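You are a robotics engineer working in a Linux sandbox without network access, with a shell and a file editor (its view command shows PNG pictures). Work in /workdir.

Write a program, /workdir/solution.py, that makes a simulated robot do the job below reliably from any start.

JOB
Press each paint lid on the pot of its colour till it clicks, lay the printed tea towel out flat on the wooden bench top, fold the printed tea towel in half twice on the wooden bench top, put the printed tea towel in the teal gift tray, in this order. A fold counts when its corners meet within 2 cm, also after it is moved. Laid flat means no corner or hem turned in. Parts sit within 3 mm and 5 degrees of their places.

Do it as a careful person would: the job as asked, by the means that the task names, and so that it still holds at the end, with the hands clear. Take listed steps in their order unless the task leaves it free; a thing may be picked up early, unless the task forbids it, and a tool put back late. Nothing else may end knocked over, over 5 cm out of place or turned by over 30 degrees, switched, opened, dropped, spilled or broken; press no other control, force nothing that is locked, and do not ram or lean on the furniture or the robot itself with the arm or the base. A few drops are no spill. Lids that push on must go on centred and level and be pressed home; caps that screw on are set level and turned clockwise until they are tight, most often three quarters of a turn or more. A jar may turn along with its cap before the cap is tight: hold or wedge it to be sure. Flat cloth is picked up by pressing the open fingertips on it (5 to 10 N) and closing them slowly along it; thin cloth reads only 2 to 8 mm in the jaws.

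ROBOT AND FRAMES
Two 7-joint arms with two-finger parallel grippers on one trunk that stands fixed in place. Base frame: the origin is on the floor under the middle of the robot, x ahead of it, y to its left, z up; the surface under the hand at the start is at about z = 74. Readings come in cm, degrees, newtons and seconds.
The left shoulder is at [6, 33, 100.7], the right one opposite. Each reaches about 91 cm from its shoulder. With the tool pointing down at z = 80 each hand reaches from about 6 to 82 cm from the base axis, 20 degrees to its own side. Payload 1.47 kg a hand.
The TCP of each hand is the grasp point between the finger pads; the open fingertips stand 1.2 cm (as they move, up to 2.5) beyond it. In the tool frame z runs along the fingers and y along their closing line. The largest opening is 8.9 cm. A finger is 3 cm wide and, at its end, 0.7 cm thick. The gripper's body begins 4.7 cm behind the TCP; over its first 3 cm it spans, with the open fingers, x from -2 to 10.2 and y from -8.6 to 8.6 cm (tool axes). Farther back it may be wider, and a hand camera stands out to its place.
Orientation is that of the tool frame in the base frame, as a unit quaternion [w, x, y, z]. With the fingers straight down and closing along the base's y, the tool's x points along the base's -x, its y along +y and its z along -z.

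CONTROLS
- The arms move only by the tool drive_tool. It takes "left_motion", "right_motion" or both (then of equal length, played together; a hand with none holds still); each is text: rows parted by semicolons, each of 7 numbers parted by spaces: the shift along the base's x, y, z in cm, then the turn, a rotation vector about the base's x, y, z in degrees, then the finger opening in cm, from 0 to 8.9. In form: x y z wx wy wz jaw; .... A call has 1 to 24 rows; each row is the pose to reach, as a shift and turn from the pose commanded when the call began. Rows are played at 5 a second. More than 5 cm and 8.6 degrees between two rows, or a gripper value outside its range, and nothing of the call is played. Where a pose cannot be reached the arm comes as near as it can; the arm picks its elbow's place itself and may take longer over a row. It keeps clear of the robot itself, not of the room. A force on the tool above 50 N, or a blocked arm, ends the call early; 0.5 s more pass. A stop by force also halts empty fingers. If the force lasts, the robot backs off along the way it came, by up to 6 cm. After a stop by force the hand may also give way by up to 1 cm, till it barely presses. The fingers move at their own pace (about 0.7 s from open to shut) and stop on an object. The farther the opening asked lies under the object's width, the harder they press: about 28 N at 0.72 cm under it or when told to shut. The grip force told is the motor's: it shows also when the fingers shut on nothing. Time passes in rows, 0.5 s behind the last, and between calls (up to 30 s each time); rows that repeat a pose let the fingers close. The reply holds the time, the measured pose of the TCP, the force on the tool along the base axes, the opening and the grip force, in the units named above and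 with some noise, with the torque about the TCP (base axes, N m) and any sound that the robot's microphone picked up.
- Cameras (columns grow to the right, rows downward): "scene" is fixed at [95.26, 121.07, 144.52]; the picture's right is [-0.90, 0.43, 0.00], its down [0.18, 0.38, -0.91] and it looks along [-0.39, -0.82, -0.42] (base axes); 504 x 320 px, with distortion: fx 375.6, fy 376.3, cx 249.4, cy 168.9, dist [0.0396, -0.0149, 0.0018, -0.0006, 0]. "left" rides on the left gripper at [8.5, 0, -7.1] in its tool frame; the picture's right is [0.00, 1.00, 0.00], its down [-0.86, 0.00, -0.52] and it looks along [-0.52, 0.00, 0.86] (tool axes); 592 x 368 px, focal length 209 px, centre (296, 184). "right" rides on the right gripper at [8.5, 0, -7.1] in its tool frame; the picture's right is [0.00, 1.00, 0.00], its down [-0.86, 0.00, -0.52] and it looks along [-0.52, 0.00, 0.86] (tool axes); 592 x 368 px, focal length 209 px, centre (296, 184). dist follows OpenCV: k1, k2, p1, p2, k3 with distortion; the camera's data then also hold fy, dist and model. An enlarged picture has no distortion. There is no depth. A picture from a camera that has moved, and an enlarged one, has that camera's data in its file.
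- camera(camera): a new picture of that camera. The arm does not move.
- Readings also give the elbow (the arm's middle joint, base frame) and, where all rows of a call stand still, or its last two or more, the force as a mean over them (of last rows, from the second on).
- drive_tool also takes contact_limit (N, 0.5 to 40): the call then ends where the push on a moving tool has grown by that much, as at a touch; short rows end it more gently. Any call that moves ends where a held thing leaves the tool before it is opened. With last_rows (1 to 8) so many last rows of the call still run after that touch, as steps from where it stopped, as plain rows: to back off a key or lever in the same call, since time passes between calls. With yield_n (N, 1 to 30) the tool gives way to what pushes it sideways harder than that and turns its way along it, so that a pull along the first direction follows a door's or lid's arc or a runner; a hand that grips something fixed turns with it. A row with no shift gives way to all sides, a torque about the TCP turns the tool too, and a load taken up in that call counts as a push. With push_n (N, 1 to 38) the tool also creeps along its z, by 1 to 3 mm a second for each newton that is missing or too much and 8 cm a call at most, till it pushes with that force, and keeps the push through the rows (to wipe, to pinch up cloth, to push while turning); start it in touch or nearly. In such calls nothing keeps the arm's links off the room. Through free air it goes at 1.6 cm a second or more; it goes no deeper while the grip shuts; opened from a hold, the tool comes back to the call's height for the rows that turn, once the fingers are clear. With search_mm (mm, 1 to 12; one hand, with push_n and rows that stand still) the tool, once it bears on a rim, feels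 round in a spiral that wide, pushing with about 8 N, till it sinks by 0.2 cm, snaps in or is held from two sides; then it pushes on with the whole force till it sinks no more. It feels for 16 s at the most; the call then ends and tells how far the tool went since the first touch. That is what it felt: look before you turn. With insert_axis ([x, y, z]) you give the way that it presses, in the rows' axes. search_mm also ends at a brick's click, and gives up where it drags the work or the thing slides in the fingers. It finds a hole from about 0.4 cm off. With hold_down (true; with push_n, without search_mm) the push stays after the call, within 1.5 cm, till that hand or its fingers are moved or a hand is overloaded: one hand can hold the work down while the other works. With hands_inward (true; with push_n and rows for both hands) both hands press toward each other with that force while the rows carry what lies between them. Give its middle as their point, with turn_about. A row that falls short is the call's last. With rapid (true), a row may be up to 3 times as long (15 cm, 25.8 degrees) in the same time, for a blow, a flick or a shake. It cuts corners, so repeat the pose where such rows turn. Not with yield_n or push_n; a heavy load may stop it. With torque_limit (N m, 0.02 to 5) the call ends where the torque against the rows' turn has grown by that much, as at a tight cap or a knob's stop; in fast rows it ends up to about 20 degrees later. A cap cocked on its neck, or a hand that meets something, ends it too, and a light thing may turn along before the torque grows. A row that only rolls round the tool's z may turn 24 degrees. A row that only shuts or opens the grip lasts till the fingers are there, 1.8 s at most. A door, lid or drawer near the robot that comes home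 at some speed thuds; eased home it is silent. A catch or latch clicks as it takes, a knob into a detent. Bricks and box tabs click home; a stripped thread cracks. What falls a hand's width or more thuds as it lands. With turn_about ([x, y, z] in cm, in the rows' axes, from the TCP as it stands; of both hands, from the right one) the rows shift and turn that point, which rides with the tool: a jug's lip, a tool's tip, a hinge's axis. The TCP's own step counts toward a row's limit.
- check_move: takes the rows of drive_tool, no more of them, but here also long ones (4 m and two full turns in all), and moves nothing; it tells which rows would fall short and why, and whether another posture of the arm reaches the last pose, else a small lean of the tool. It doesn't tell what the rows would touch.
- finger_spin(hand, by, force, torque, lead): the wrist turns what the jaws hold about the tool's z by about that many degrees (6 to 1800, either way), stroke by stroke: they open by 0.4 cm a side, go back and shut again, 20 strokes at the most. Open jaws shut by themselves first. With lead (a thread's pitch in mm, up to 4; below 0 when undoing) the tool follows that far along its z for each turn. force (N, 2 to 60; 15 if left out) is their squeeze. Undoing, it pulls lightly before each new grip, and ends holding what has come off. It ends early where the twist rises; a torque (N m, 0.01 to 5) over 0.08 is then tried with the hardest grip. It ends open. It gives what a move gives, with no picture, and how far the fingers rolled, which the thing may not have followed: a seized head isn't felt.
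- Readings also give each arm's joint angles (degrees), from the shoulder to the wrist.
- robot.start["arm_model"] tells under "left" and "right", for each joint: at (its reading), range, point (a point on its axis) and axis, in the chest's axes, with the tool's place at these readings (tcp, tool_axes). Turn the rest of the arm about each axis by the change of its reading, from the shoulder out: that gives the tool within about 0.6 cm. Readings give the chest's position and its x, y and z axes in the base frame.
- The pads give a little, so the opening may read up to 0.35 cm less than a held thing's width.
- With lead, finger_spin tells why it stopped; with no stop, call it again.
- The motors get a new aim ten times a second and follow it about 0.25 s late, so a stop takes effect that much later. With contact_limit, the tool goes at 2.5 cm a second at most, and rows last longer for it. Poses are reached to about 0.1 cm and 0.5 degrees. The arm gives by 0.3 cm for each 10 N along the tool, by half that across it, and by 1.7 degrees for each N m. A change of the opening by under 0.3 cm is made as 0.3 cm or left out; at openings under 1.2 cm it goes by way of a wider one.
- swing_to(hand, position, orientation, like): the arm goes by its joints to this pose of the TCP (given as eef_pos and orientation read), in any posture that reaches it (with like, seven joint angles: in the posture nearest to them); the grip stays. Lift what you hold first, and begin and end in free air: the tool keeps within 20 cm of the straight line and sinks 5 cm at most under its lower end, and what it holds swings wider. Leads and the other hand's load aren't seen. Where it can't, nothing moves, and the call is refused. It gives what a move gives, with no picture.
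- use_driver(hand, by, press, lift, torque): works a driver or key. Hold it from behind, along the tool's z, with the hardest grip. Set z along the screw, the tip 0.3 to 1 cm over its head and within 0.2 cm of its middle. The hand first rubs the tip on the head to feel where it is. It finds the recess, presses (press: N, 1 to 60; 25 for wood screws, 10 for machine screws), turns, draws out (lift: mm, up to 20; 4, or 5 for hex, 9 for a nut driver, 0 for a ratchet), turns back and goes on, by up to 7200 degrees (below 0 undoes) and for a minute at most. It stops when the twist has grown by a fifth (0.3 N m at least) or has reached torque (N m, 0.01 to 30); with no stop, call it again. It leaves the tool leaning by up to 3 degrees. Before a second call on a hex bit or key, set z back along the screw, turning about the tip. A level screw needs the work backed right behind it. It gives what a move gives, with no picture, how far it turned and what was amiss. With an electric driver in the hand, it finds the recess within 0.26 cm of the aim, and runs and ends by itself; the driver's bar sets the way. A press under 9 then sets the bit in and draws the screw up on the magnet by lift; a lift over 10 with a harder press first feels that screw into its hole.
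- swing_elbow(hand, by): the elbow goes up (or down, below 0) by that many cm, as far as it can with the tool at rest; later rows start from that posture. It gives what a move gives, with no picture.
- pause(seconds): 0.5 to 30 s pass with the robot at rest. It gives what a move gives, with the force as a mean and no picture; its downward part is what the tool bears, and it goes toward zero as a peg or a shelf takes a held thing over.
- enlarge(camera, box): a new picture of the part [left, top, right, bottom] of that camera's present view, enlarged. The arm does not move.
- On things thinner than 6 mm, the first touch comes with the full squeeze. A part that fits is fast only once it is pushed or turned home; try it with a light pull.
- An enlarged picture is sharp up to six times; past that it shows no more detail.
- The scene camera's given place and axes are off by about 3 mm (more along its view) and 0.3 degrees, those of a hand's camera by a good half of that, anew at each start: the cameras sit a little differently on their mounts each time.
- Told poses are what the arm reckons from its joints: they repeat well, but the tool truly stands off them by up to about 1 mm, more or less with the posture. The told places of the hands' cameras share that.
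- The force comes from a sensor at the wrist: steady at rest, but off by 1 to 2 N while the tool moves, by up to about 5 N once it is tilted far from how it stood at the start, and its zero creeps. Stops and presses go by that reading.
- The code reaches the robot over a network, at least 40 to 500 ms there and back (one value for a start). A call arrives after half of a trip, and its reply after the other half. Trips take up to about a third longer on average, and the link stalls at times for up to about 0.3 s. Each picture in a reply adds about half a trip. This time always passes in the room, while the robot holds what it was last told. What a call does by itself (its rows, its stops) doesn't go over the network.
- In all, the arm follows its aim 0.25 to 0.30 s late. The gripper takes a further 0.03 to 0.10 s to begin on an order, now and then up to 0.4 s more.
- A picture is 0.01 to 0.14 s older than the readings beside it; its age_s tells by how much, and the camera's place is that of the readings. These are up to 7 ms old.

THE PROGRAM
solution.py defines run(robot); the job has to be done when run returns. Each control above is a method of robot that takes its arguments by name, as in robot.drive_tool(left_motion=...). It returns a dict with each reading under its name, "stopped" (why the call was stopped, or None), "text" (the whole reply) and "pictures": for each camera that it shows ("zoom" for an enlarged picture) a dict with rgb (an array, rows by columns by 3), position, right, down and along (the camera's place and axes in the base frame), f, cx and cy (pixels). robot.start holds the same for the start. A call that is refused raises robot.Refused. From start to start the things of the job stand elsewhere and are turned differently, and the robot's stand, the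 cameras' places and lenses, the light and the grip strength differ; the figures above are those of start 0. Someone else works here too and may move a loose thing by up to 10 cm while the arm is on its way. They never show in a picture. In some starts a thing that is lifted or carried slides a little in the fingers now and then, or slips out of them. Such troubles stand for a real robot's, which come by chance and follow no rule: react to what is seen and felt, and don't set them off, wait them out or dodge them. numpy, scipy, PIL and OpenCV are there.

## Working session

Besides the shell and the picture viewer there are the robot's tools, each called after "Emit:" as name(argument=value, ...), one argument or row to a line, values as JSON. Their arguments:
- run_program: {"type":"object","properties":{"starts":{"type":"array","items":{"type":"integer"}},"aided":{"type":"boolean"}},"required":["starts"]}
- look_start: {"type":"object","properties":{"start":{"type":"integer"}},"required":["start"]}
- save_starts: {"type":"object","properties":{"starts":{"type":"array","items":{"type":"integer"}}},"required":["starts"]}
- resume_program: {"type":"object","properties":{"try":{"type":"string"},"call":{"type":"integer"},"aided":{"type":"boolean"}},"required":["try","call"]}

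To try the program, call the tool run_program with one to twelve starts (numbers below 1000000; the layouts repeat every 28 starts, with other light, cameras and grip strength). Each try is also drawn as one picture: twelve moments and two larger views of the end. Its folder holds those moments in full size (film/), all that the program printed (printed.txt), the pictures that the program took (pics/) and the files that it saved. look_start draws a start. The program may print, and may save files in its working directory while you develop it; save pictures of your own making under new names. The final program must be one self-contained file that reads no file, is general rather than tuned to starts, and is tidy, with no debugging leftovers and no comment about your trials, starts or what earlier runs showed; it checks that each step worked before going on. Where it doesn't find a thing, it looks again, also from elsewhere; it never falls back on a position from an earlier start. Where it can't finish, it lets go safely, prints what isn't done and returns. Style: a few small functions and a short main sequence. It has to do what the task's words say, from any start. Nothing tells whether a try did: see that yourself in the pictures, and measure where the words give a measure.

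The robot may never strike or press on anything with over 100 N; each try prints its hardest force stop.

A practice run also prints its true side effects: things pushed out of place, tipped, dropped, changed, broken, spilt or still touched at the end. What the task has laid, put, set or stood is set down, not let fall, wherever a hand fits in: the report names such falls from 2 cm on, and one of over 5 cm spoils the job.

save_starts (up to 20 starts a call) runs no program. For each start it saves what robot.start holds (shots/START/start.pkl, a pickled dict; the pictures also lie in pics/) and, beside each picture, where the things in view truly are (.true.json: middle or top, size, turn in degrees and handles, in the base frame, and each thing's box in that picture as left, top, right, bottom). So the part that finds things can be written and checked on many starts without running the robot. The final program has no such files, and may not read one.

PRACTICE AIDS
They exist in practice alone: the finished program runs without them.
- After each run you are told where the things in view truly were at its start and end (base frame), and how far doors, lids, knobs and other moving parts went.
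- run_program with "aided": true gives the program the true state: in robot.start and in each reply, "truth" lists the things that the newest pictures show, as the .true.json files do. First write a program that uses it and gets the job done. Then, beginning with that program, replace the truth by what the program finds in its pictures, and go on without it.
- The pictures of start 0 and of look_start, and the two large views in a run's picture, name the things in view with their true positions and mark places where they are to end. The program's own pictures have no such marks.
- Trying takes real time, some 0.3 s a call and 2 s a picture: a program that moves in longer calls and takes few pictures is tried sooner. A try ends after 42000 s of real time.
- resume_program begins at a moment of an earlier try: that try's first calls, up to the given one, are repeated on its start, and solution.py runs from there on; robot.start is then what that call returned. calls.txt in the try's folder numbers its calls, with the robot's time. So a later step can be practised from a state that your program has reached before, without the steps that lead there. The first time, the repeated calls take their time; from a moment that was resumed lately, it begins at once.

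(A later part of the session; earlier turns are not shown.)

```bash
cd /workdir; cat tools/f3.py; cat src/devcloth.py; cat src/dev.py; cat src/e30.py; for s in 616 622; do echo == $s; grep -E "^(PROBES|OUTLINE|GAUGE|INTRAY|SETBACK|LIDS)" runs/053_start$s/log.txt | cut -c1-220; done
```

```text
# f3.py RUN [starts] : corners by layer (L1..L4) in the towel's frame (toward hems, toward open selvedge), per stage
import sys,re,glob,numpy as np
def tw(l): return np.array([list(map(float,t.split())) for t in re.findall(r'\(([-\d. ]+)\)',l.split('TW')[1].split('xy')[0])])
def f(v): return '('+' '.join('%4.1f'%x for x in v)+')'
run=sys.argv[1]; KEYS=tuple(sys.argv[3].split(',')) if len(sys.argv)>3 else ('LOOSE','SWEPT','HUNG','CORNERS 1')
for d in sorted(glob.glob(f'/workdir/runs/{run}_start*'),key=lambda d:int(d.split('start')[1])):
    if len(sys.argv)>2 and sys.argv[2]!='-' and d.split('start')[1] not in sys.argv[2].split(','): continue
    L=open(d+'/log.txt').read().split('\n')
    var=[l for l in L if l.startswith('VARIANT')]
    print('==',d.split('start')[1],[l for l in L if l.startswith('TAG')][:1],re.findall(r'\[(\d+)\]',[l for l in L if l.startswith('#')][-1])[0],'s')
    o=None; tray=False; pend=[]
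    for i,l in enumerate(L):
        if l.startswith('VIEW_flat'):
            o=None; tray=False; pend=[]
            if l.split()[2]=='True':
                c=tw(l); m=c.mean(0); o=[int(np.argmax((c-m)[:,:2]@v)) for v in ((1,-1),(-1,-1),(-1,1),(1,1))]
                pend=['flat%s z'%l.split()[1]+f(c[o,2])]
        if o is None: continue
        if l.startswith('HELD'): pend.append('%s%s/%s'%(l.split()[1][0],*l.split()[2:4]))
        if l.startswith(('SETBACK','Traceback','CHECK')): print('   ',*pend,l[:150]); pend=[]
        if l.startswith('HUNG'): tray=True
        if l.startswith(KEYS) and 'TW (' in l:
            c=tw(l)[o]; D=np.linalg.norm((c[:,None]-c)[...,:2],axis=-1)
            if D[0,3]>25 and D[1,2]>25:
                print('   ',*pend,'F1 R'+f((c[0]-c[1])[:2]*(1,-1))+' L'+f((c[3]-c[2])[:2])+' z'+f(c[:,2])); pend=[]
            else:
                r=c-np.r_[c[:,:2].mean(0),0.4*tray]; r=r[:,[1,0,2]] if tray else r*(1,-1,1)
                if l.startswith('HUNG'): r[:,2]-=r[:,2].min()
                print('    %-6s'%l.split()[0],' '.join(f(p) for p in r),'xy %.1f 3d %.1f'%(D.max(),np.linalg.norm(c[:,None]-c,axis=-1).max()),*pend); pend=[]


V = {"beyond1": (-0.4, 0.4), "beyond2": 0.5, "along2": 0.35, "aside1": 0.5}


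def TW():
    t = TRUTH.get("printed tea towel", {})
    if "own_corners" not in t:
        return ""
    c = np.array(t["own_corners"])
    return "TW " + " ".join("(%.1f %.1f %.1f)" % (p[0], p[1], p[2] - 74) for p in c) + " xy %.1f xyz %.1f open %s top %.1f" % (
        norm((c[:, None] - c)[..., :2]).max(), norm(c[:, None] - c).max(), t.get("lies_open"), t["top_z"] - 74)


def DIST(p):
    return norm(np.array(TRUTH.get("printed tea towel", {}).get("own_corners", [[0, 0, 0]])) - p[:3]).round(1)


def zoom(bot, hands, tag):
    for h in hands:
        bot.look(h, (166, 130, 426, 292))
    log("Z_" + tag, *[bot.width(h) for h in hands])


def GOOD_ENOUGH(turn):
    return turn >= 3 and TRUTH.get("printed tea towel", {}).get("lies_open", 0) >= 0.93


def LATE(bot):
    if _time.time() - getattr(bot.robot, "t0", 1e18) > CAP[0] - 1100:
        raise TimeoutError("late")


def GROSS():
    c = np.array(TRUTH.get("printed tea towel", {}).get("own_corners", np.zeros((4, 3))))[:, :2]
    c = c[np.argsort(-c[:, 1])]
    if max(norm(c[0] - c[1]), norm(c[2] - c[3])) > 3.5:
        raise Setback("gross fold 1")


def GROSS2():
    c = np.array(TRUTH.get("printed tea towel", {}).get("own_corners", np.zeros((4, 3))))[:, :2]
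    if norm(c[:, None] - c).max() > 3.2:
        raise Setback("gross fold 2")


import os as _os, time as _time, json as _json, traceback as _tb
try:
    START = int(_os.getcwd().split("start")[-1].split("_")[0])
except ValueError:
    START = -1
TRUTH = {}
CAP = [3400]


def log(*a):
    a = [np.round(x, 2).tolist() if isinstance(x, (np.ndarray, float, np.floating)) else x for x in a]
    if START < 0:
        print(*a)
        return
    with open("log.txt", "a") as f:
        print(*a, file=f)


class Spy:
    """Logs every call."""
    def __init__(self, robot):
        self._r = robot
        self.start = robot.start
        self.n = 0
        self.k = 0
        self.t0 = _time.time()
        TRUTH.update({t["name"]: t for t in robot.start.get("truth", [])})
        self.Refused = robot.Refused

    def __getattr__(self, name):
        f = getattr(self._r, name)

        def call(**kw):
            if _time.time() - self.t0 > CAP[0]:
                raise TimeoutError("cap")
            try:
                rep = f(**kw)
            except Exception as e:
                log("EXC", name, kw, repr(e))
                raise
            self.n += 1
            TRUTH.update({t["name"]: t for t in rep.get("truth", [])})
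            head = "#%d [%.0f]" % (self.n, _time.time() - self.t0)
            if name in ("camera", "enlarge"):
                tw = {t["name"]: t for t in rep.get("truth", [])}.get("printed tea towel", {})
                log(head, "PIC", self.k, *kw.values(), tw.get("own_corners", ""), tw.get("lies_open", ""), tw.get("top_z", ""))
                if "truth" in rep:
                    _json.dump(rep["truth"], open("truth%03d.json" % self.k, "w"))
                self.k += 1
            elif "time_s" in rep:
                b = Bot.__new__(Bot); b.state = rep
                hs = [h for h in HANDS if h + "_motion" in kw or kw.get("hand") == h]
                known = ("eef_pos", "orientation", "wrist_force", "ft_torque", "width", "finger_force", "joint angles", "elbow", "mean force", "joints allow")
                extra = [l for l in rep["text"].split("\n") if not l.startswith(("chest", "time_s", "stopped")) and not any(k in l.split(":")[0] for k in known)]
                log(head, "t=%.1f" % rep["time_s"], "" if name == "drive_tool" else name,
                    *["%s n=%d %s F%s w%.2f j7=%d |" % (h[0], kw.get(h + "_motion", "").count(";") + 1, np.round(b.pose(h), 2).tolist(), b.force(h).tolist(), b.width(h), rep[h + "_joint angles"][6]) for h in hs],
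                    {k: v for k, v in kw.items() if "motion" not in k} or "", (rep["stopped"] or "")[:160], extra or "")
            return rep
        return call


def resumed(robot, folder):
    """A bot for a resumed try, with the white balance of that try's first pictures."""
    pics = {}
    for h in HANDS:
        p = _json.load(open("/workdir/runs/%s/pics/000_%s.json" % (folder, h)))
        pics[h] = {k: np.array(v, float) if k in ("position", "right", "down", "along") else v for k, v in p.items()}
        pics[h]["rgb"] = cv2.imread("/workdir/runs/%s/pics/000_%s.png" % (folder, h))[:, :, ::-1].copy()
    spy = Spy(robot)
    spy.start = dict(robot.start, pictures=pics)
    return Bot(spy)


def main(robot):
    CAP[0] = 6300
    bot = Bot(Spy(robot))
    bench = Bench(bot)
    log("BENCH", bench.edge, bench.lane, TRUTH["wooden bench top"]["top"][0] - 40)
    log("LIDS", shut_pots(bot), _time.time() - bot.robot.t0)
    for attempt in range(8):
        log("CHECK attempt", attempt)
        try:
            pack_towel(bot, bench)
        except Setback as trouble:
            log("SETBACK", trouble, [f.name for f in _tb.extract_tb(trouble.__traceback__)][2:])
            let_go(bot, bench)


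def run(robot):
    try:
        main(robot)
    except Exception:
        log(_tb.format_exc())
== 616
LIDS set() 237.89
OUTLINE [60.5, -14.65] [0.24, -0.97] [0.97, 0.24] TW (59.9 -12.7 0.2) (59.1 -14.4 0.4) (59.2 -14.7 0.1) (58.9 -13.4 0.4) xy 2.1 xyz 2.1 open 0.27 top 2.9
PROBES [0.24, -0.97] 0.32 [0.42, 0.39, 0.39, 0.35, 0.32, 0.27, 0.13] TW (59.8 -12.7 0.2) (59.2 -14.5 0.4) (59.2 -14.8 0.1) (58.9 -13.5 0.4) xy 2.2 xyz 2.2 open 0.27 top 2.9
PROBES [0.97, 0.24] 0.35 [0.43, 0.42, 0.43, 0.39, 0.38, 0.17, 0.15] TW (59.7 -12.9 0.2) (59.3 -14.5 0.4) (59.3 -14.9 0.1) (58.9 -13.6 0.4) xy 2.0 xyz 2.0 open 0.27 top 2.9
OUTLINE [60.1, -15.01] [0.24, -0.97] [0.97, 0.24] TW (59.7 -12.9 0.2) (59.3 -14.5 0.4) (59.3 -14.9 0.1) (58.9 -13.6 0.4) xy 2.0 xyz 2.0 open 0.27 top 2.9
GAUGE [2.25, 0.73] 2.37 TW (59.7 -12.9 0.2) (59.3 -14.5 0.4) (59.3 -14.9 0.1) (58.9 -13.6 0.4) xy 2.0 xyz 2.0 open 0.27 top 2.9
INTRAY [40.08, 30.56] [41.15, 30.05] [18.32, 26.07] 443.75 TW (42.3 41.9 0.6) (48.0 42.1 0.8) (49.0 41.0 0.5) (44.2 41.4 0.7) xy 6.8 xyz 6.8 open 0.25 top 3.0
OUTLINE [48.98, 42.08] [1.0, 0.03] [-0.03, 1.0] TW (42.3 41.9 0.6) (48.0 42.1 0.8) (49.0 41.0 0.5) (44.2 41.4 0.7) xy 6.8 xyz 6.8 open 0.25 top 3.0
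PROBES [1.0, 0.03] 0.57 [0.34, 0.28, 0.26, 0.29, 0.26, 0.28, 0.27] TW (42.2 42.0 0.7) (48.3 42.3 0.6) (49.2 41.3 0.5) (44.3 41.4 0.6) xy 7.0 xyz 7.0 open 0.25 top 2.8
PROBES [-0.03, 1.0] 0.49 [0.29, 0.3, 0.26, 0.26, 0.25, 0.26, 0.21] TW (42.3 42.0 0.6) (48.1 42.4 0.6) (49.3 41.4 0.5) (44.4 41.4 0.7) xy 7.0 xyz 7.0 open 0.25 top 2.9
OUTLINE [49.23, 42.45] [1.0, 0.03] [-0.03, 1.0] TW (42.3 42.0 0.6) (48.1 42.4 0.6) (49.3 41.4 0.5) (44.4 41.4 0.7) xy 7.0 xyz 7.0 open 0.25 top 2.9
GAUGE [3.06, 1.16] 3.28 TW (42.3 42.0 0.6) (48.1 42.4 0.6) (49.3 41.4 0.5) (44.4 41.4 0.7) xy 7.0 xyz 7.0 open 0.25 top 2.9
OUTLINE [58.36, -17.2] [0.14, -0.99] [0.99, 0.14] TW (58.1 -15.5 0.7) (39.4 3.0 0.6) (58.0 -16.5 1.0) (57.9 -17.0 0.9) xy 27.2 xyz 27.2 open 0.28 top 3.4
PROBES [0.14, -0.99] 0.25 [0.34, 0.34, 0.32, 0.32, 0.32, 0.28, 0.19] TW (57.9 -15.7 0.7) (39.4 3.0 0.6) (57.9 -16.6 1.0) (57.8 -17.2 0.9) xy 27.3 xyz 27.3 open 0.28 top 3.4
PROBES [0.99, 0.14] 0.26 [0.34, 0.33, 0.33, 0.35, 0.31, 0.31, 0.26] TW (58.0 -15.8 0.6) (39.4 3.0 0.6) (58.0 -16.7 1.0) (57.8 -17.2 0.9) xy 27.3 xyz 27.3 open 0.28 top 3.4
OUTLINE [58.11, -17.54] [0.14, -0.99] [0.99, 0.14] TW (58.0 -15.8 0.6) (39.4 3.0 0.6) (58.0 -16.7 1.0) (57.8 -17.2 0.9) xy 27.3 xyz 27.3 open 0.28 top 3.4
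GAUGE [1.5, 0.51] 1.58 TW (58.0 -15.8 0.6) (39.4 3.0 0.6) (58.0 -16.7 1.0) (57.8 -17.2 0.9) xy 27.3 xyz 27.3 open 0.28 top 3.4
SETBACK gross fold 2 ['finish', 'GROSS2']
SETBACK stopped in row 8 (left hand): the held thing left the tool; the commanded pose is now the measured one ['spread', 'take_ear', 'lay_diagonal', 'carry']
OUTLINE [57.4, -16.58] [0.02, -1.0] [1.0, 0.02] TW (57.4 -15.1 1.7) (56.7 -14.8 0.2) (56.2 -15.4 0.3) (56.0 -15.4 0.5) xy 1.4 xyz 1.9 open 0.27 top 3.1
PROBES [0.02, -1.0] 0.33 [0.43, 0.48, 0.47, 0.42, 0.4, 0.27, 0.18] TW (57.4 -15.3 1.7) (56.7 -14.9 0.2) (56.3 -15.5 0.3) (55.9 -15.4 0.4) xy 1.5 xyz 2.0 open 0.27 top 3.1
PROBES [1.0, 0.02] 0.32 [0.43, 0.46, 0.44, 0.43, 0.37, 0.33, 0.22] TW (57.5 -15.4 1.4) (56.7 -14.9 0.2) (56.3 -15.5 0.3) (55.9 -15.3 0.4) xy 1.6 xyz 1.9 open 0.27 top 3.1
OUTLINE [57.33, -16.73] [0.02, -1.0] [1.0, 0.02] TW (57.5 -15.4 1.4) (56.7 -14.9 0.2) (56.3 -15.5 0.3) (55.9 -15.3 0.4) xy 1.6 xyz 1.9 open 0.27 top 3.1
GAUGE [1.35, 1.52] 2.03 TW (57.5 -15.4 1.4) (56.7 -14.9 0.2) (56.3 -15.5 0.3) (55.9 -15.3 0.4) xy 1.6 xyz 1.9 open 0.27 top 3.1
INTRAY [40.04, 30.61] [40.66, 30.25] [27.01, 17.03] 424.16 TW (48.3 42.5 0.9) (47.8 38.9 0.8) (47.5 40.8 0.5) (47.7 40.4 0.6) xy 3.6 xyz 3.6 open 0.23 top 3.9
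OUTLINE [48.42, 42.46] [1.0, -0.01] [0.01, 1.0] TW (48.3 42.5 0.9) (47.8 38.9 0.8) (47.5 40.8 0.5) (47.7 40.4 0.6) xy 3.6 xyz 3.6 open 0.23 top 3.9
PROBES [1.0, -0.01] 0.42 [0.44, 0.4, 0.44, 0.43, 0.41, 0.4, 0.35] TW (48.1 43.1 0.7) (48.0 38.7 0.5) (47.8 41.2 0.5) (48.3 40.3 0.5) xy 4.4 xyz 4.4 open 0.24 top 3.7
PROBES [0.01, 1.0] 0.43 [0.43, 0.4, 0.36, 0.36, 0.34, 0.31, 0.24] TW (49.6 44.0 1.0) (48.2 38.7 0.5) (48.1 41.3 0.5) (48.6 40.4 0.5) xy 5.5 xyz 5.5 open 0.24 top 3.7
OUTLINE [50.05, 43.94] [1.0, -0.01] [0.01, 1.0] TW (49.6 44.0 1.0) (48.2 38.7 0.5) (48.1 41.3 0.5) (48.6 40.4 0.5) xy 5.5 xyz 5.5 open 0.24 top 3.7
GAUGE [2.41, 3.9] 4.59 TW (49.6 44.0 1.0) (48.2 38.7 0.5) (48.1 41.3 0.5) (48.6 40.4 0.5) xy 5.5 xyz 5.5 open 0.24 top 3.7
== 622
SETBACK yellow the lid sits askew in the fingers
LIDS set() 320.97
OUTLINE [62.34, -16.3] [0.09, -1.0] [1.0, 0.09] TW (62.0 -16.1 0.1) (62.4 -14.5 1.2) (61.6 -16.0 1.1) (61.0 -16.4 0.8) xy 2.4 xyz 2.4 open 0.26 top 3.1
PROBES [0.09, -1.0] 0.23 [0.33, 0.33, 0.27, 0.24, 0.24, 0.21, 0.2] TW (61.9 -16.2 0.1) (62.3 -14.6 1.0) (61.6 -16.2 0.9) (60.9 -16.5 0.7) xy 2.4 xyz 2.4 open 0.26 top 3.1
PROBES [1.0, 0.09] 0.27 [0.33, 0.36, 0.33, 0.32, 0.28, 0.19, 0.1] TW (61.9 -16.4 0.1) (62.2 -14.8 0.9) (61.5 -16.3 1.1) (60.9 -16.7 0.7) xy 2.3 xyz 2.3 open 0.26 top 3.1
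OUTLINE [62.54, -16.6] [0.09, -1.0] [1.0, 0.09] TW (61.9 -16.4 0.1) (62.2 -14.8 0.9) (61.5 -16.3 1.1) (60.9 -16.7 0.7) xy 2.3 xyz 2.3 open 0.26 top 3.1
GAUGE [2.72, 1.37] 3.04 TW (61.9 -16.4 0.1) (62.2 -14.8 0.9) (61.5 -16.3 1.1) (60.9 -16.7 0.7) xy 2.3 xyz 2.3 open 0.26 top 3.1
INTRAY [45.64, 36.6] [46.89, 35.55] [26.1, 17.1] 415.39 TW (51.7 46.4 0.8) (53.2 47.9 1.7) (53.6 46.3 0.5) (51.9 45.4 0.5) xy 2.8 xyz 3.1 open 0.23 top 4.3
OUTLINE [54.64, 48.0] [1.0, -0.0] [0.0, 1.0] TW (51.7 46.4 0.8) (53.2 47.9 1.7) (53.6 46.3 0.5) (51.9 45.4 0.5) xy 2.8 xyz 3.1 open 0.23 top 4.3
PROBES [1.0, -0.0] 0.35 [0.37, 0.36, 0.35, 0.32, 0.3, 0.2] TW (51.5 46.3 0.5) (53.6 48.1 1.1) (56.1 46.2 0.8) (51.6 45.3 0.5) xy 4.6 xyz 4.6 open 0.24 top 4.3
PROBES [0.0, 1.0] 0.38 [0.37, 0.37, 0.34, 0.27, 0.21, 0.1, 0.11] TW (51.4 46.3 0.5) (53.3 48.7 1.0) (56.1 46.3 0.5) (51.5 45.4 0.5) xy 4.7 xyz 4.7 open 0.24 top 4.3
OUTLINE [55.84, 48.5] [1.0, -0.0] [0.0, 1.0] TW (51.4 46.3 0.5) (53.3 48.7 1.0) (56.1 46.3 0.5) (51.5 45.4 0.5) xy 4.7 xyz 4.7 open 0.24 top 4.3
GAUGE [2.8, 2.5] 3.75 TW (51.4 46.3 0.5) (53.3 48.7 1.0) (56.1 46.3 0.5) (51.5 45.4 0.5) xy 4.7 xyz 4.7 open 0.24 top 4.3
OUTLINE [61.55, -14.71] [0.2, -0.98] [0.98, 0.2] TW (61.4 -14.8 0.5) (60.9 -14.6 0.4) (61.4 -13.8 0.5) (61.2 -13.4 0.8) xy 1.4 xyz 1.4 open 0.27 top 2.5
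PROBES [0.2, -0.98] 0.22 [0.3, 0.34, 0.35, 0.34, 0.31, 0.26, 0.15] TW (61.5 -14.9 0.3) (60.9 -14.7 0.3) (61.4 -13.9 0.3) (61.2 -13.7 0.7) xy 1.2 xyz 1.3 open 0.27 top 2.5
PROBES [0.98, 0.2] 0.2 [0.31, 0.34, 0.32, 0.31, 0.31, 0.28, 0.22] TW (61.5 -15.0 0.2) (60.9 -14.8 0.2) (61.5 -14.0 0.2) (61.2 -13.9 0.6) xy 1.1 xyz 1.2 open 0.27 top 2.5
OUTLINE [61.74, -14.97] [0.2, -0.98] [0.98, 0.2] TW (61.5 -15.0 0.2) (60.9 -14.8 0.2) (61.5 -14.0 0.2) (61.2 -13.9 0.6) xy 1.1 xyz 1.2 open 0.27 top 2.5
GAUGE [1.09, 0.94] 1.44 TW (61.5 -15.0 0.2) (60.9 -14.8 0.2) (61.5 -14.0 0.2) (61.2 -13.9 0.6) xy 1.1 xyz 1.2 open 0.27 top 2.5
INTRAY [45.64, 36.61] [46.93, 36.55] [17.98, 27.83] 437.21 TW (54.7 46.9 0.5) (54.0 45.6 0.6) (52.7 46.4 0.5) (53.9 47.9 0.5) xy 2.3 xyz 2.3 open 0.25 top 4.2
OUTLINE [54.71, 48.05] [1.0, 0.07] [-0.07, 1.0] TW (54.7 46.9 0.5) (54.0 45.6 0.6) (52.7 46.4 0.5) (53.9 47.9 0.5) xy 2.3 xyz 2.3 open 0.25 top 4.2
PROBES [1.0, 0.07] 0.31 [0.38, 0.36, 0.31, 0.33, 0.28, 0.17] TW (54.6 46.9 0.5) (53.9 45.6 0.7) (52.6 46.4 0.5) (53.6 47.8 0.5) xy 2.2 xyz 2.2 open 0.24 top 4.2
PROBES [-0.07, 1.0] 0.28 [0.36, 0.35, 0.31, 0.27, 0.24, 0.18, 0.12] TW (54.5 47.0 0.5) (53.8 45.7 0.6) (52.5 46.5 0.5) (53.4 48.1 0.5) xy 2.4 xyz 2.4 open 0.24 top 4.1
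OUTLINE [54.33, 48.12] [1.0, 0.07] [-0.07, 1.0] TW (54.5 47.0 0.5) (53.8 45.7 0.6) (52.5 46.5 0.5) (53.4 48.1 0.5) xy 2.4 xyz 2.4 open 0.24 top 4.1
GAUGE [2.03, 2.09] 2.91 TW (54.5 47.0 0.5) (53.8 45.7 0.6) (52.5 46.5 0.5) (53.4 48.1 0.5) xy 2.4 xyz 2.4 open 0.24 top 4.1
OUTLINE [63.17, -12.85] [0.3, -0.96] [0.96, 0.3] TW (62.9 -12.8 0.1) (62.0 -12.6 0.3) (62.8 -11.3 0.2) (62.7 -12.9 0.8) xy 1.6 xyz 1.7 open 0.27 top 2.6
PROBES [0.3, -0.96] 0.24 [0.31, 0.31, 0.31, 0.31, 0.26, 0.26, 0.22] TW (63.0 -12.9 0.1) (62.0 -12.7 0.3) (62.8 -11.4 0.1) (62.9 -13.0 0.9) xy 1.6 xyz 1.8 open 0.27 top 2.6
PROBES [0.96, 0.3] 0.25 [0.27, 0.3, 0.32, 0.29, 0.29, 0.24, 0.2] TW (63.1 -13.0 0.1) (62.0 -12.8 0.3) (62.8 -11.6 0.1) (62.9 -13.2 0.8) xy 1.6 xyz 1.7 open 0.27 top 2.6
OUTLINE [63.38, -13.06] [0.3, -0.96] [0.96, 0.3] TW (63.1 -13.0 0.1) (62.0 -12.8 0.3) (62.8 -11.6 0.1) (62.9 -13.2 0.8) xy 1.6 xyz 1.7 open 0.27 top 2.6
GAUGE [1.06, 0.93] 1.41 TW (63.1 -13.0 0.1) (62.0 -12.8 0.3) (62.8 -11.6 0.1) (62.9 -13.2 0.8) xy 1.6 xyz 1.7 open 0.27 top 2.6
INTRAY [45.65, 36.63] [46.82, 37.18] [18.16, 27.0] 451.39 TW (53.9 48.7 0.5) (53.1 46.7 0.7) (51.6 49.1 0.7) (53.0 48.7 0.9) xy 2.8 xyz 2.8 open 0.25 top 3.6
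OUTLINE [54.43, 49.0] [1.0, 0.04] [-0.04, 1.0] TW (53.9 48.7 0.5) (53.1 46.7 0.7) (51.6 49.1 0.7) (53.0 48.7 0.9) xy 2.8 xyz 2.8 open 0.25 top 3.6
PROBES [1.0, 0.04] 0.32 [0.34, 0.32, 0.29, 0.27, 0.22, 0.12, 0.09] TW (53.9 48.7 0.5) (53.1 46.8 0.7) (51.6 49.2 0.7) (52.9 48.7 0.7) xy 2.8 xyz 2.8 open 0.25 top 3.6
PROBES [-0.04, 1.0] 0.32 [0.35, 0.34, 0.33, 0.29, 0.28, 0.25, 0.24] TW (53.8 48.7 0.5) (53.1 46.8 0.7) (51.6 49.2 0.7) (52.7 48.8 0.7) xy 2.8 xyz 2.8 open 0.25 top 3.6
OUTLINE [54.3, 48.91] [1.0, 0.04] [-0.04, 1.0] TW (53.8 48.7 0.5) (53.1 46.8 0.7) (51.6 49.2 0.7) (52.7 48.8 0.7) xy 2.8 xyz 2.8 open 0.25 top 3.6
GAUGE [1.87, 1.91] 2.68 TW (53.8 48.7 0.5) (53.1 46.8 0.7) (51.6 49.2 0.7) (52.7 48.8 0.7) xy 2.8 xyz 2.8 open 0.25 top 3.6
```

```bash
cd /workdir; sed -n 285,345p src/cloth.py; cat src/clothsee.py
```

```text
def take_diagonal(bot, bench, scene):
    """Returns a span that the hands can spread to."""
    scene, end = (scene, scene.points().mean(0) + (-4, 4)) if len(grip_spots(bench, scene, "right")) else fetch(bot, bench)
    for _ in range(4):
        start, end = trail(bot, bench, scene, end)
        length = take_tip(bot, bench, start, end)
        if length:
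            return min(length - 2.5, 44)
        carry(bot, bench.post | over("right", end - (10, 0), 6), jaw={"left": OPEN})
        drop_end(bot, "right")
        scene = bench.overview()
    raise Setback("no two opposite corners found")


def lay_diagonal(bot, bench, span):
    """Laid down by its diagonal the towel shows its other corners. The right hand lets go."""
    near = vec(max(bench.edge + 6, 29), bench.lane + 20 - span / 2)
    carry(bot, abreast(near + (20, 0), 39, span, CROSSWISE), abreast(near + (36, 0), 37, span, CROSSWISE))
    carry(bot, *(abreast(near + (x, 0), z, span, CROSSWISE) for x, z in ((20, 20), (6, 7), (0, 4.5))), step=4)
    bot.play({"right": [[0, 0, rise, 0, 0, 0, 3.5] for rise in (0, 3, 7)]})


def find_ear(bot, bench):
    """The corner next to the one in the left hand, if it lies open."""
    hold = bot.pose("left")[:2]
    carry(bot, over("right", hold + (24, -19), 24, 90), jaw=OPEN)
    scene = bench.see("right", hold + (28, -12), 22)
    points = scene.points()
    ear = points[np.argmax(points @ toward(25) - 3 * (norm(points - hold) - SHORT).clip(0))]
    short = unit(hold - ear)
    log("EARS", ear, norm(hold - ear), [(np.round(c.xy, 1).tolist(), round(c.flaw, 2), round(heading(c.short) - heading(short))) for c in scene.corners(1)], DIST(bot.pose("left")), DIST(vec(*ear, TOP)))
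    seen = [c for c in scene.corners() if norm(c.xy - ear) < 6 and c.short @ short > 0.6]
    if norm(ear - hold) > 23 - 2 * bool(seen):
        return seen[0] if seen else Corner(ear, -right_of(short), short, 1)


def take_ear(bot, bench, span):
    """The right hand changes from the diagonal to the short edge."""
    for again in (False, True):
        if again:
            take_anywhere(bot, bench, bench.see("right"), "right", bot.pose("left")[:2])
        lay_diagonal(bot, bench, max(apart(bot), span - 3) if again else span)
        for depth in BITES:
            ear = find_ear(bot, bench)
            if not ear:
                break
            if take_corner(bot, bench, "right", ear, depth, 160):
                return
    raise Setback("the fingers did not get the corner")


def pull_taut(bot, bench, yaws, limit):
    """Returns the span at which the held edge is taut, and how it twists the left hand."""
    middle, span = vec(bench.edge + 14, bench.lane + 2), np.clip(apart(bot), 23, 26)
    carry(bot, abreast(middle, 27, span, yaws))
    slack, twist = bot.force("left")[1], bot.state["left_ft_torque"][2]
    while span < limit and slack - bot.force("left")[1] < 4:
        span += 2.5 if span < 27 else 1.2
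        carry(bot, abreast(middle, 27, span, yaws))
    log("NOTE U%.1f/%.1f/%.2f" % (span, slack - bot.force("left")[1], bot.state["left_ft_torque"][2] - twist))


LONG, SHORT = 48.0, 35.0
STARS = np.array([(2.67 + 10.67 * i, 3.5 + 7 * j) for i in range(2) for j in range(2)])
HEARTS = np.array([(8, 7), (8, 14), (18.67, 7)])
TRAY_SIZE, TRAY_HEIGHT = vec(22.5, 30), 3.5
BENCH_AREA = (10, -70), (105, 75)
Corner = collections.namedtuple("Corner", "xy long short flaw")


def largest(mask, weight=None):
    """The connected part of the mask that holds the most weight."""
    parts, count = ndi.label(mask)
    totals = ndi.sum(mask if weight is None else weight, parts, range(1, count + 1))
    return parts == 1 + np.argmax(totals) if count and max(totals) > 0 else mask & False


def flooded(rgb, inside, outside):
    """The inside, grown up to the sharpest edges that part it from the outside."""
    return cv2.watershed(np.uint8(rgb), np.int32(np.where(inside, 2, outside))) == 2


def shades(rgb):
    return np.moveaxis(np.log(cv2.GaussianBlur(np.float32(rgb), (0, 0), 0.8) + 5), -1, 0)


def wood_colour(pic):
    """Warmth (red over blue) and blue of the bench top, which is the warmest large thing in the picture."""
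    r, g, b = shades(pic["rgb"])
    brown = (r > 4.3) & (abs(r - b - 0.35) < 0.3) & (abs(r - g - 0.63 * (r - b)) < 0.05)
    if not brown.any():
        raise Setback("the bench is not to be seen")
    wood = brown & (r - b > np.percentile((r - b)[brown], 80) - 0.12)
    return np.median((r - b)[wood]), np.median(b[wood])


class Scene(Plan):
    """Wood, tray and towel as one picture shows them on the level z; plain is the weight of cloth that shows no print."""

    def __init__(self, pic, z=TOP, area=BENCH_AREA, cell=0.2, plain=0.0):
        super().__init__(pic, z, *area, cell)
        r, g, b = shades(self.rgb)
        warmth, blue = wood_colour(pic)
        self.clear = self.seen & (np.maximum(r, b) > 4.3)
        self.wood = self.clear & (r - b > warmth - 0.15) & (r - g < 0.45)
        self.teal = self.seen & (g - r > 0.35) & (b - g < 0.3)
        stars = self.clear & (b - g > 0.2) & (b - r > 0.3) & (g - r < 1.3 * (b - g))
        hearts = self.clear & (r - g > 0.4) & (r - g > 2.8 * (g - b))
        blue = np.median(b[self.wood]) if self.wood.mean() > 0.1 else blue
        paleness = np.where(self.clear & (r - b < warmth - 0.1) & (g - r < 0.2), (warmth - r + b).clip(max=0.4) + b - blue, 0)
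        pale, marks = paleness > (0.58 if plain else 0.8), stars | hearts
        sure = ndi.binary_closing(pale | marks, iterations=2)
        cloth = ndi.binary_opening(sure | flooded(self.rgb, sure, paleness < 0.25) & (paleness > 0.45), iterations=2)
        self.printed = pale & ndi.maximum_filter(marks, int(5 / cell))
        self.cloth = ndi.binary_fill_holes(largest(cloth, self.printed + plain * pale))
        self.stars, self.hearts = self.middles(self.clear & (b - g > 0.12) & (b - r > 0.18)), self.middles(hearts)

    def middles(self, marks):
        _, _, stats, middles = cv2.connectedComponentsWithStats(np.uint8(marks & self.cloth))
        return self.low + self.cell * middles[1:, ::-1][stats[1:, -1] * self.cell ** 2 > 1.3]

    def area(self):
        return self.cloth.sum() * self.cell ** 2

    def points(self):
        if self.area() < 4:
            raise Setback("the towel is not to be seen")
        return self.xy[self.cloth]

    def farthest(self, direction):
        return self.points()[np.argmax(self.points() @ direction)]

    def axis(self, near):
        """The way of the outline's sides that is nearest to this one."""
        return toward(nearest_turn(cv2.minAreaRect(np.float32(self.points()))[2], heading(near), 90))

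    def at(self, mask, xy):
        return ndi.map_coordinates(mask, ((np.atleast_2d(xy) - self.low) / self.cell).T, order=0)

    def cover(self, xy, radius):
        return (self.cloth | self.printed)[norm(self.xy - xy) < radius].mean()

    def corner(self, u, v, near=None):
        """The corner of the outline between the sides that face u and v."""
        points = self.points()
        points = points[norm(points - (self.farthest(u + v) if near is None else near)) < 3.5]
        return u * np.percentile(points @ u, 98) + v * np.percentile(points @ v, 98)

    def ends(self, across, side=-1):
        """The left and right end of the side that runs this way and faces to its left (-1) or right (1)."""
        return np.array([self.corner(side * right_of(across), SIDE[h] * across) for h in HANDS])

    def frames(self):
        """For each star, taken as a corner star, the corner that the print implies and the ways of its long and short edge."""
        for star, heart, turn in itertools.product(self.stars, self.hearts, (1, -1)):
            if 5.2 < norm(heart - star) < 7.4:
                angle = heading(heart - star) - turn * heading(HEARTS[0] - STARS[0])
                axes = np.array([toward(angle), toward(angle + 90 * turn)])
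                pairs = [(due, min(seen - star, key=lambda mark: norm(mark - due)))
                         for marks, seen in ((STARS[1:], self.stars), (HEARTS, self.hearts)) for due in (marks - STARS[0]) @ axes]
                angle += np.mean([nearest_turn(heading(mark) - heading(due), 0) for due, mark in pairs if norm(mark - due) < 1.7])
                axes = np.array([toward(angle), toward(angle + 90 * turn)])
                yield star - STARS[0] @ axes, axes

    def flaw(self, xy, axes):
        """How much the outline differs from a square corner here; the tip weighs most."""
        spots = np.mgrid[-3:5:0.25, -3:5:0.25].reshape(2, -1).T
        depth, places = spots.min(1), xy + spots @ axes
        wrong = np.where(depth > 0, ~self.at(self.cloth, places), self.at(self.cloth | ~self.seen, places))
        return np.sum(wrong * (abs(depth) > 0.6) / (1 + norm(spots) / 2)) / 16

    def corners(self, limit=0.25):
        """The towel's own corners that lie open on the bench."""
        found = []
        for c in sorted((Corner(xy, *axes, self.flaw(xy, axes)) for xy, axes in self.frames()), key=lambda c: c.flaw):
            if c.flaw < limit and all(norm(c.xy - f.xy) > 6 for f in found):
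                found.append(c._replace(xy=self.corner(-c.long, -c.short, c.xy)))
        return found

    def tips(self):
        """The four ends of the outline's diagonals, in order round it."""
        return np.array([self.farthest(toward(heading(self.axis((1, 0))) + a)) for a in (45, 135, 225, 315)])

    def lies_flat(self):
        """Whether the whole print shows, with full sides and a margin beyond each corner star."""
        if len(self.stars) < 25 or self.area() < LONG * SHORT:
            return False
        sides = list(zip(self.tips(), np.roll(self.tips(), -1, 0), (LONG, SHORT, LONG, SHORT)))
        gaps = ndi.distance_transform_edt(~self.cloth) * self.cell
        return all(norm(a - b) > full - 2 and self.at(gaps, np.linspace(a, b)).max() < 1.6 and norm(self.stars - a).min() > 2.8 for a, b, full in sides)
```

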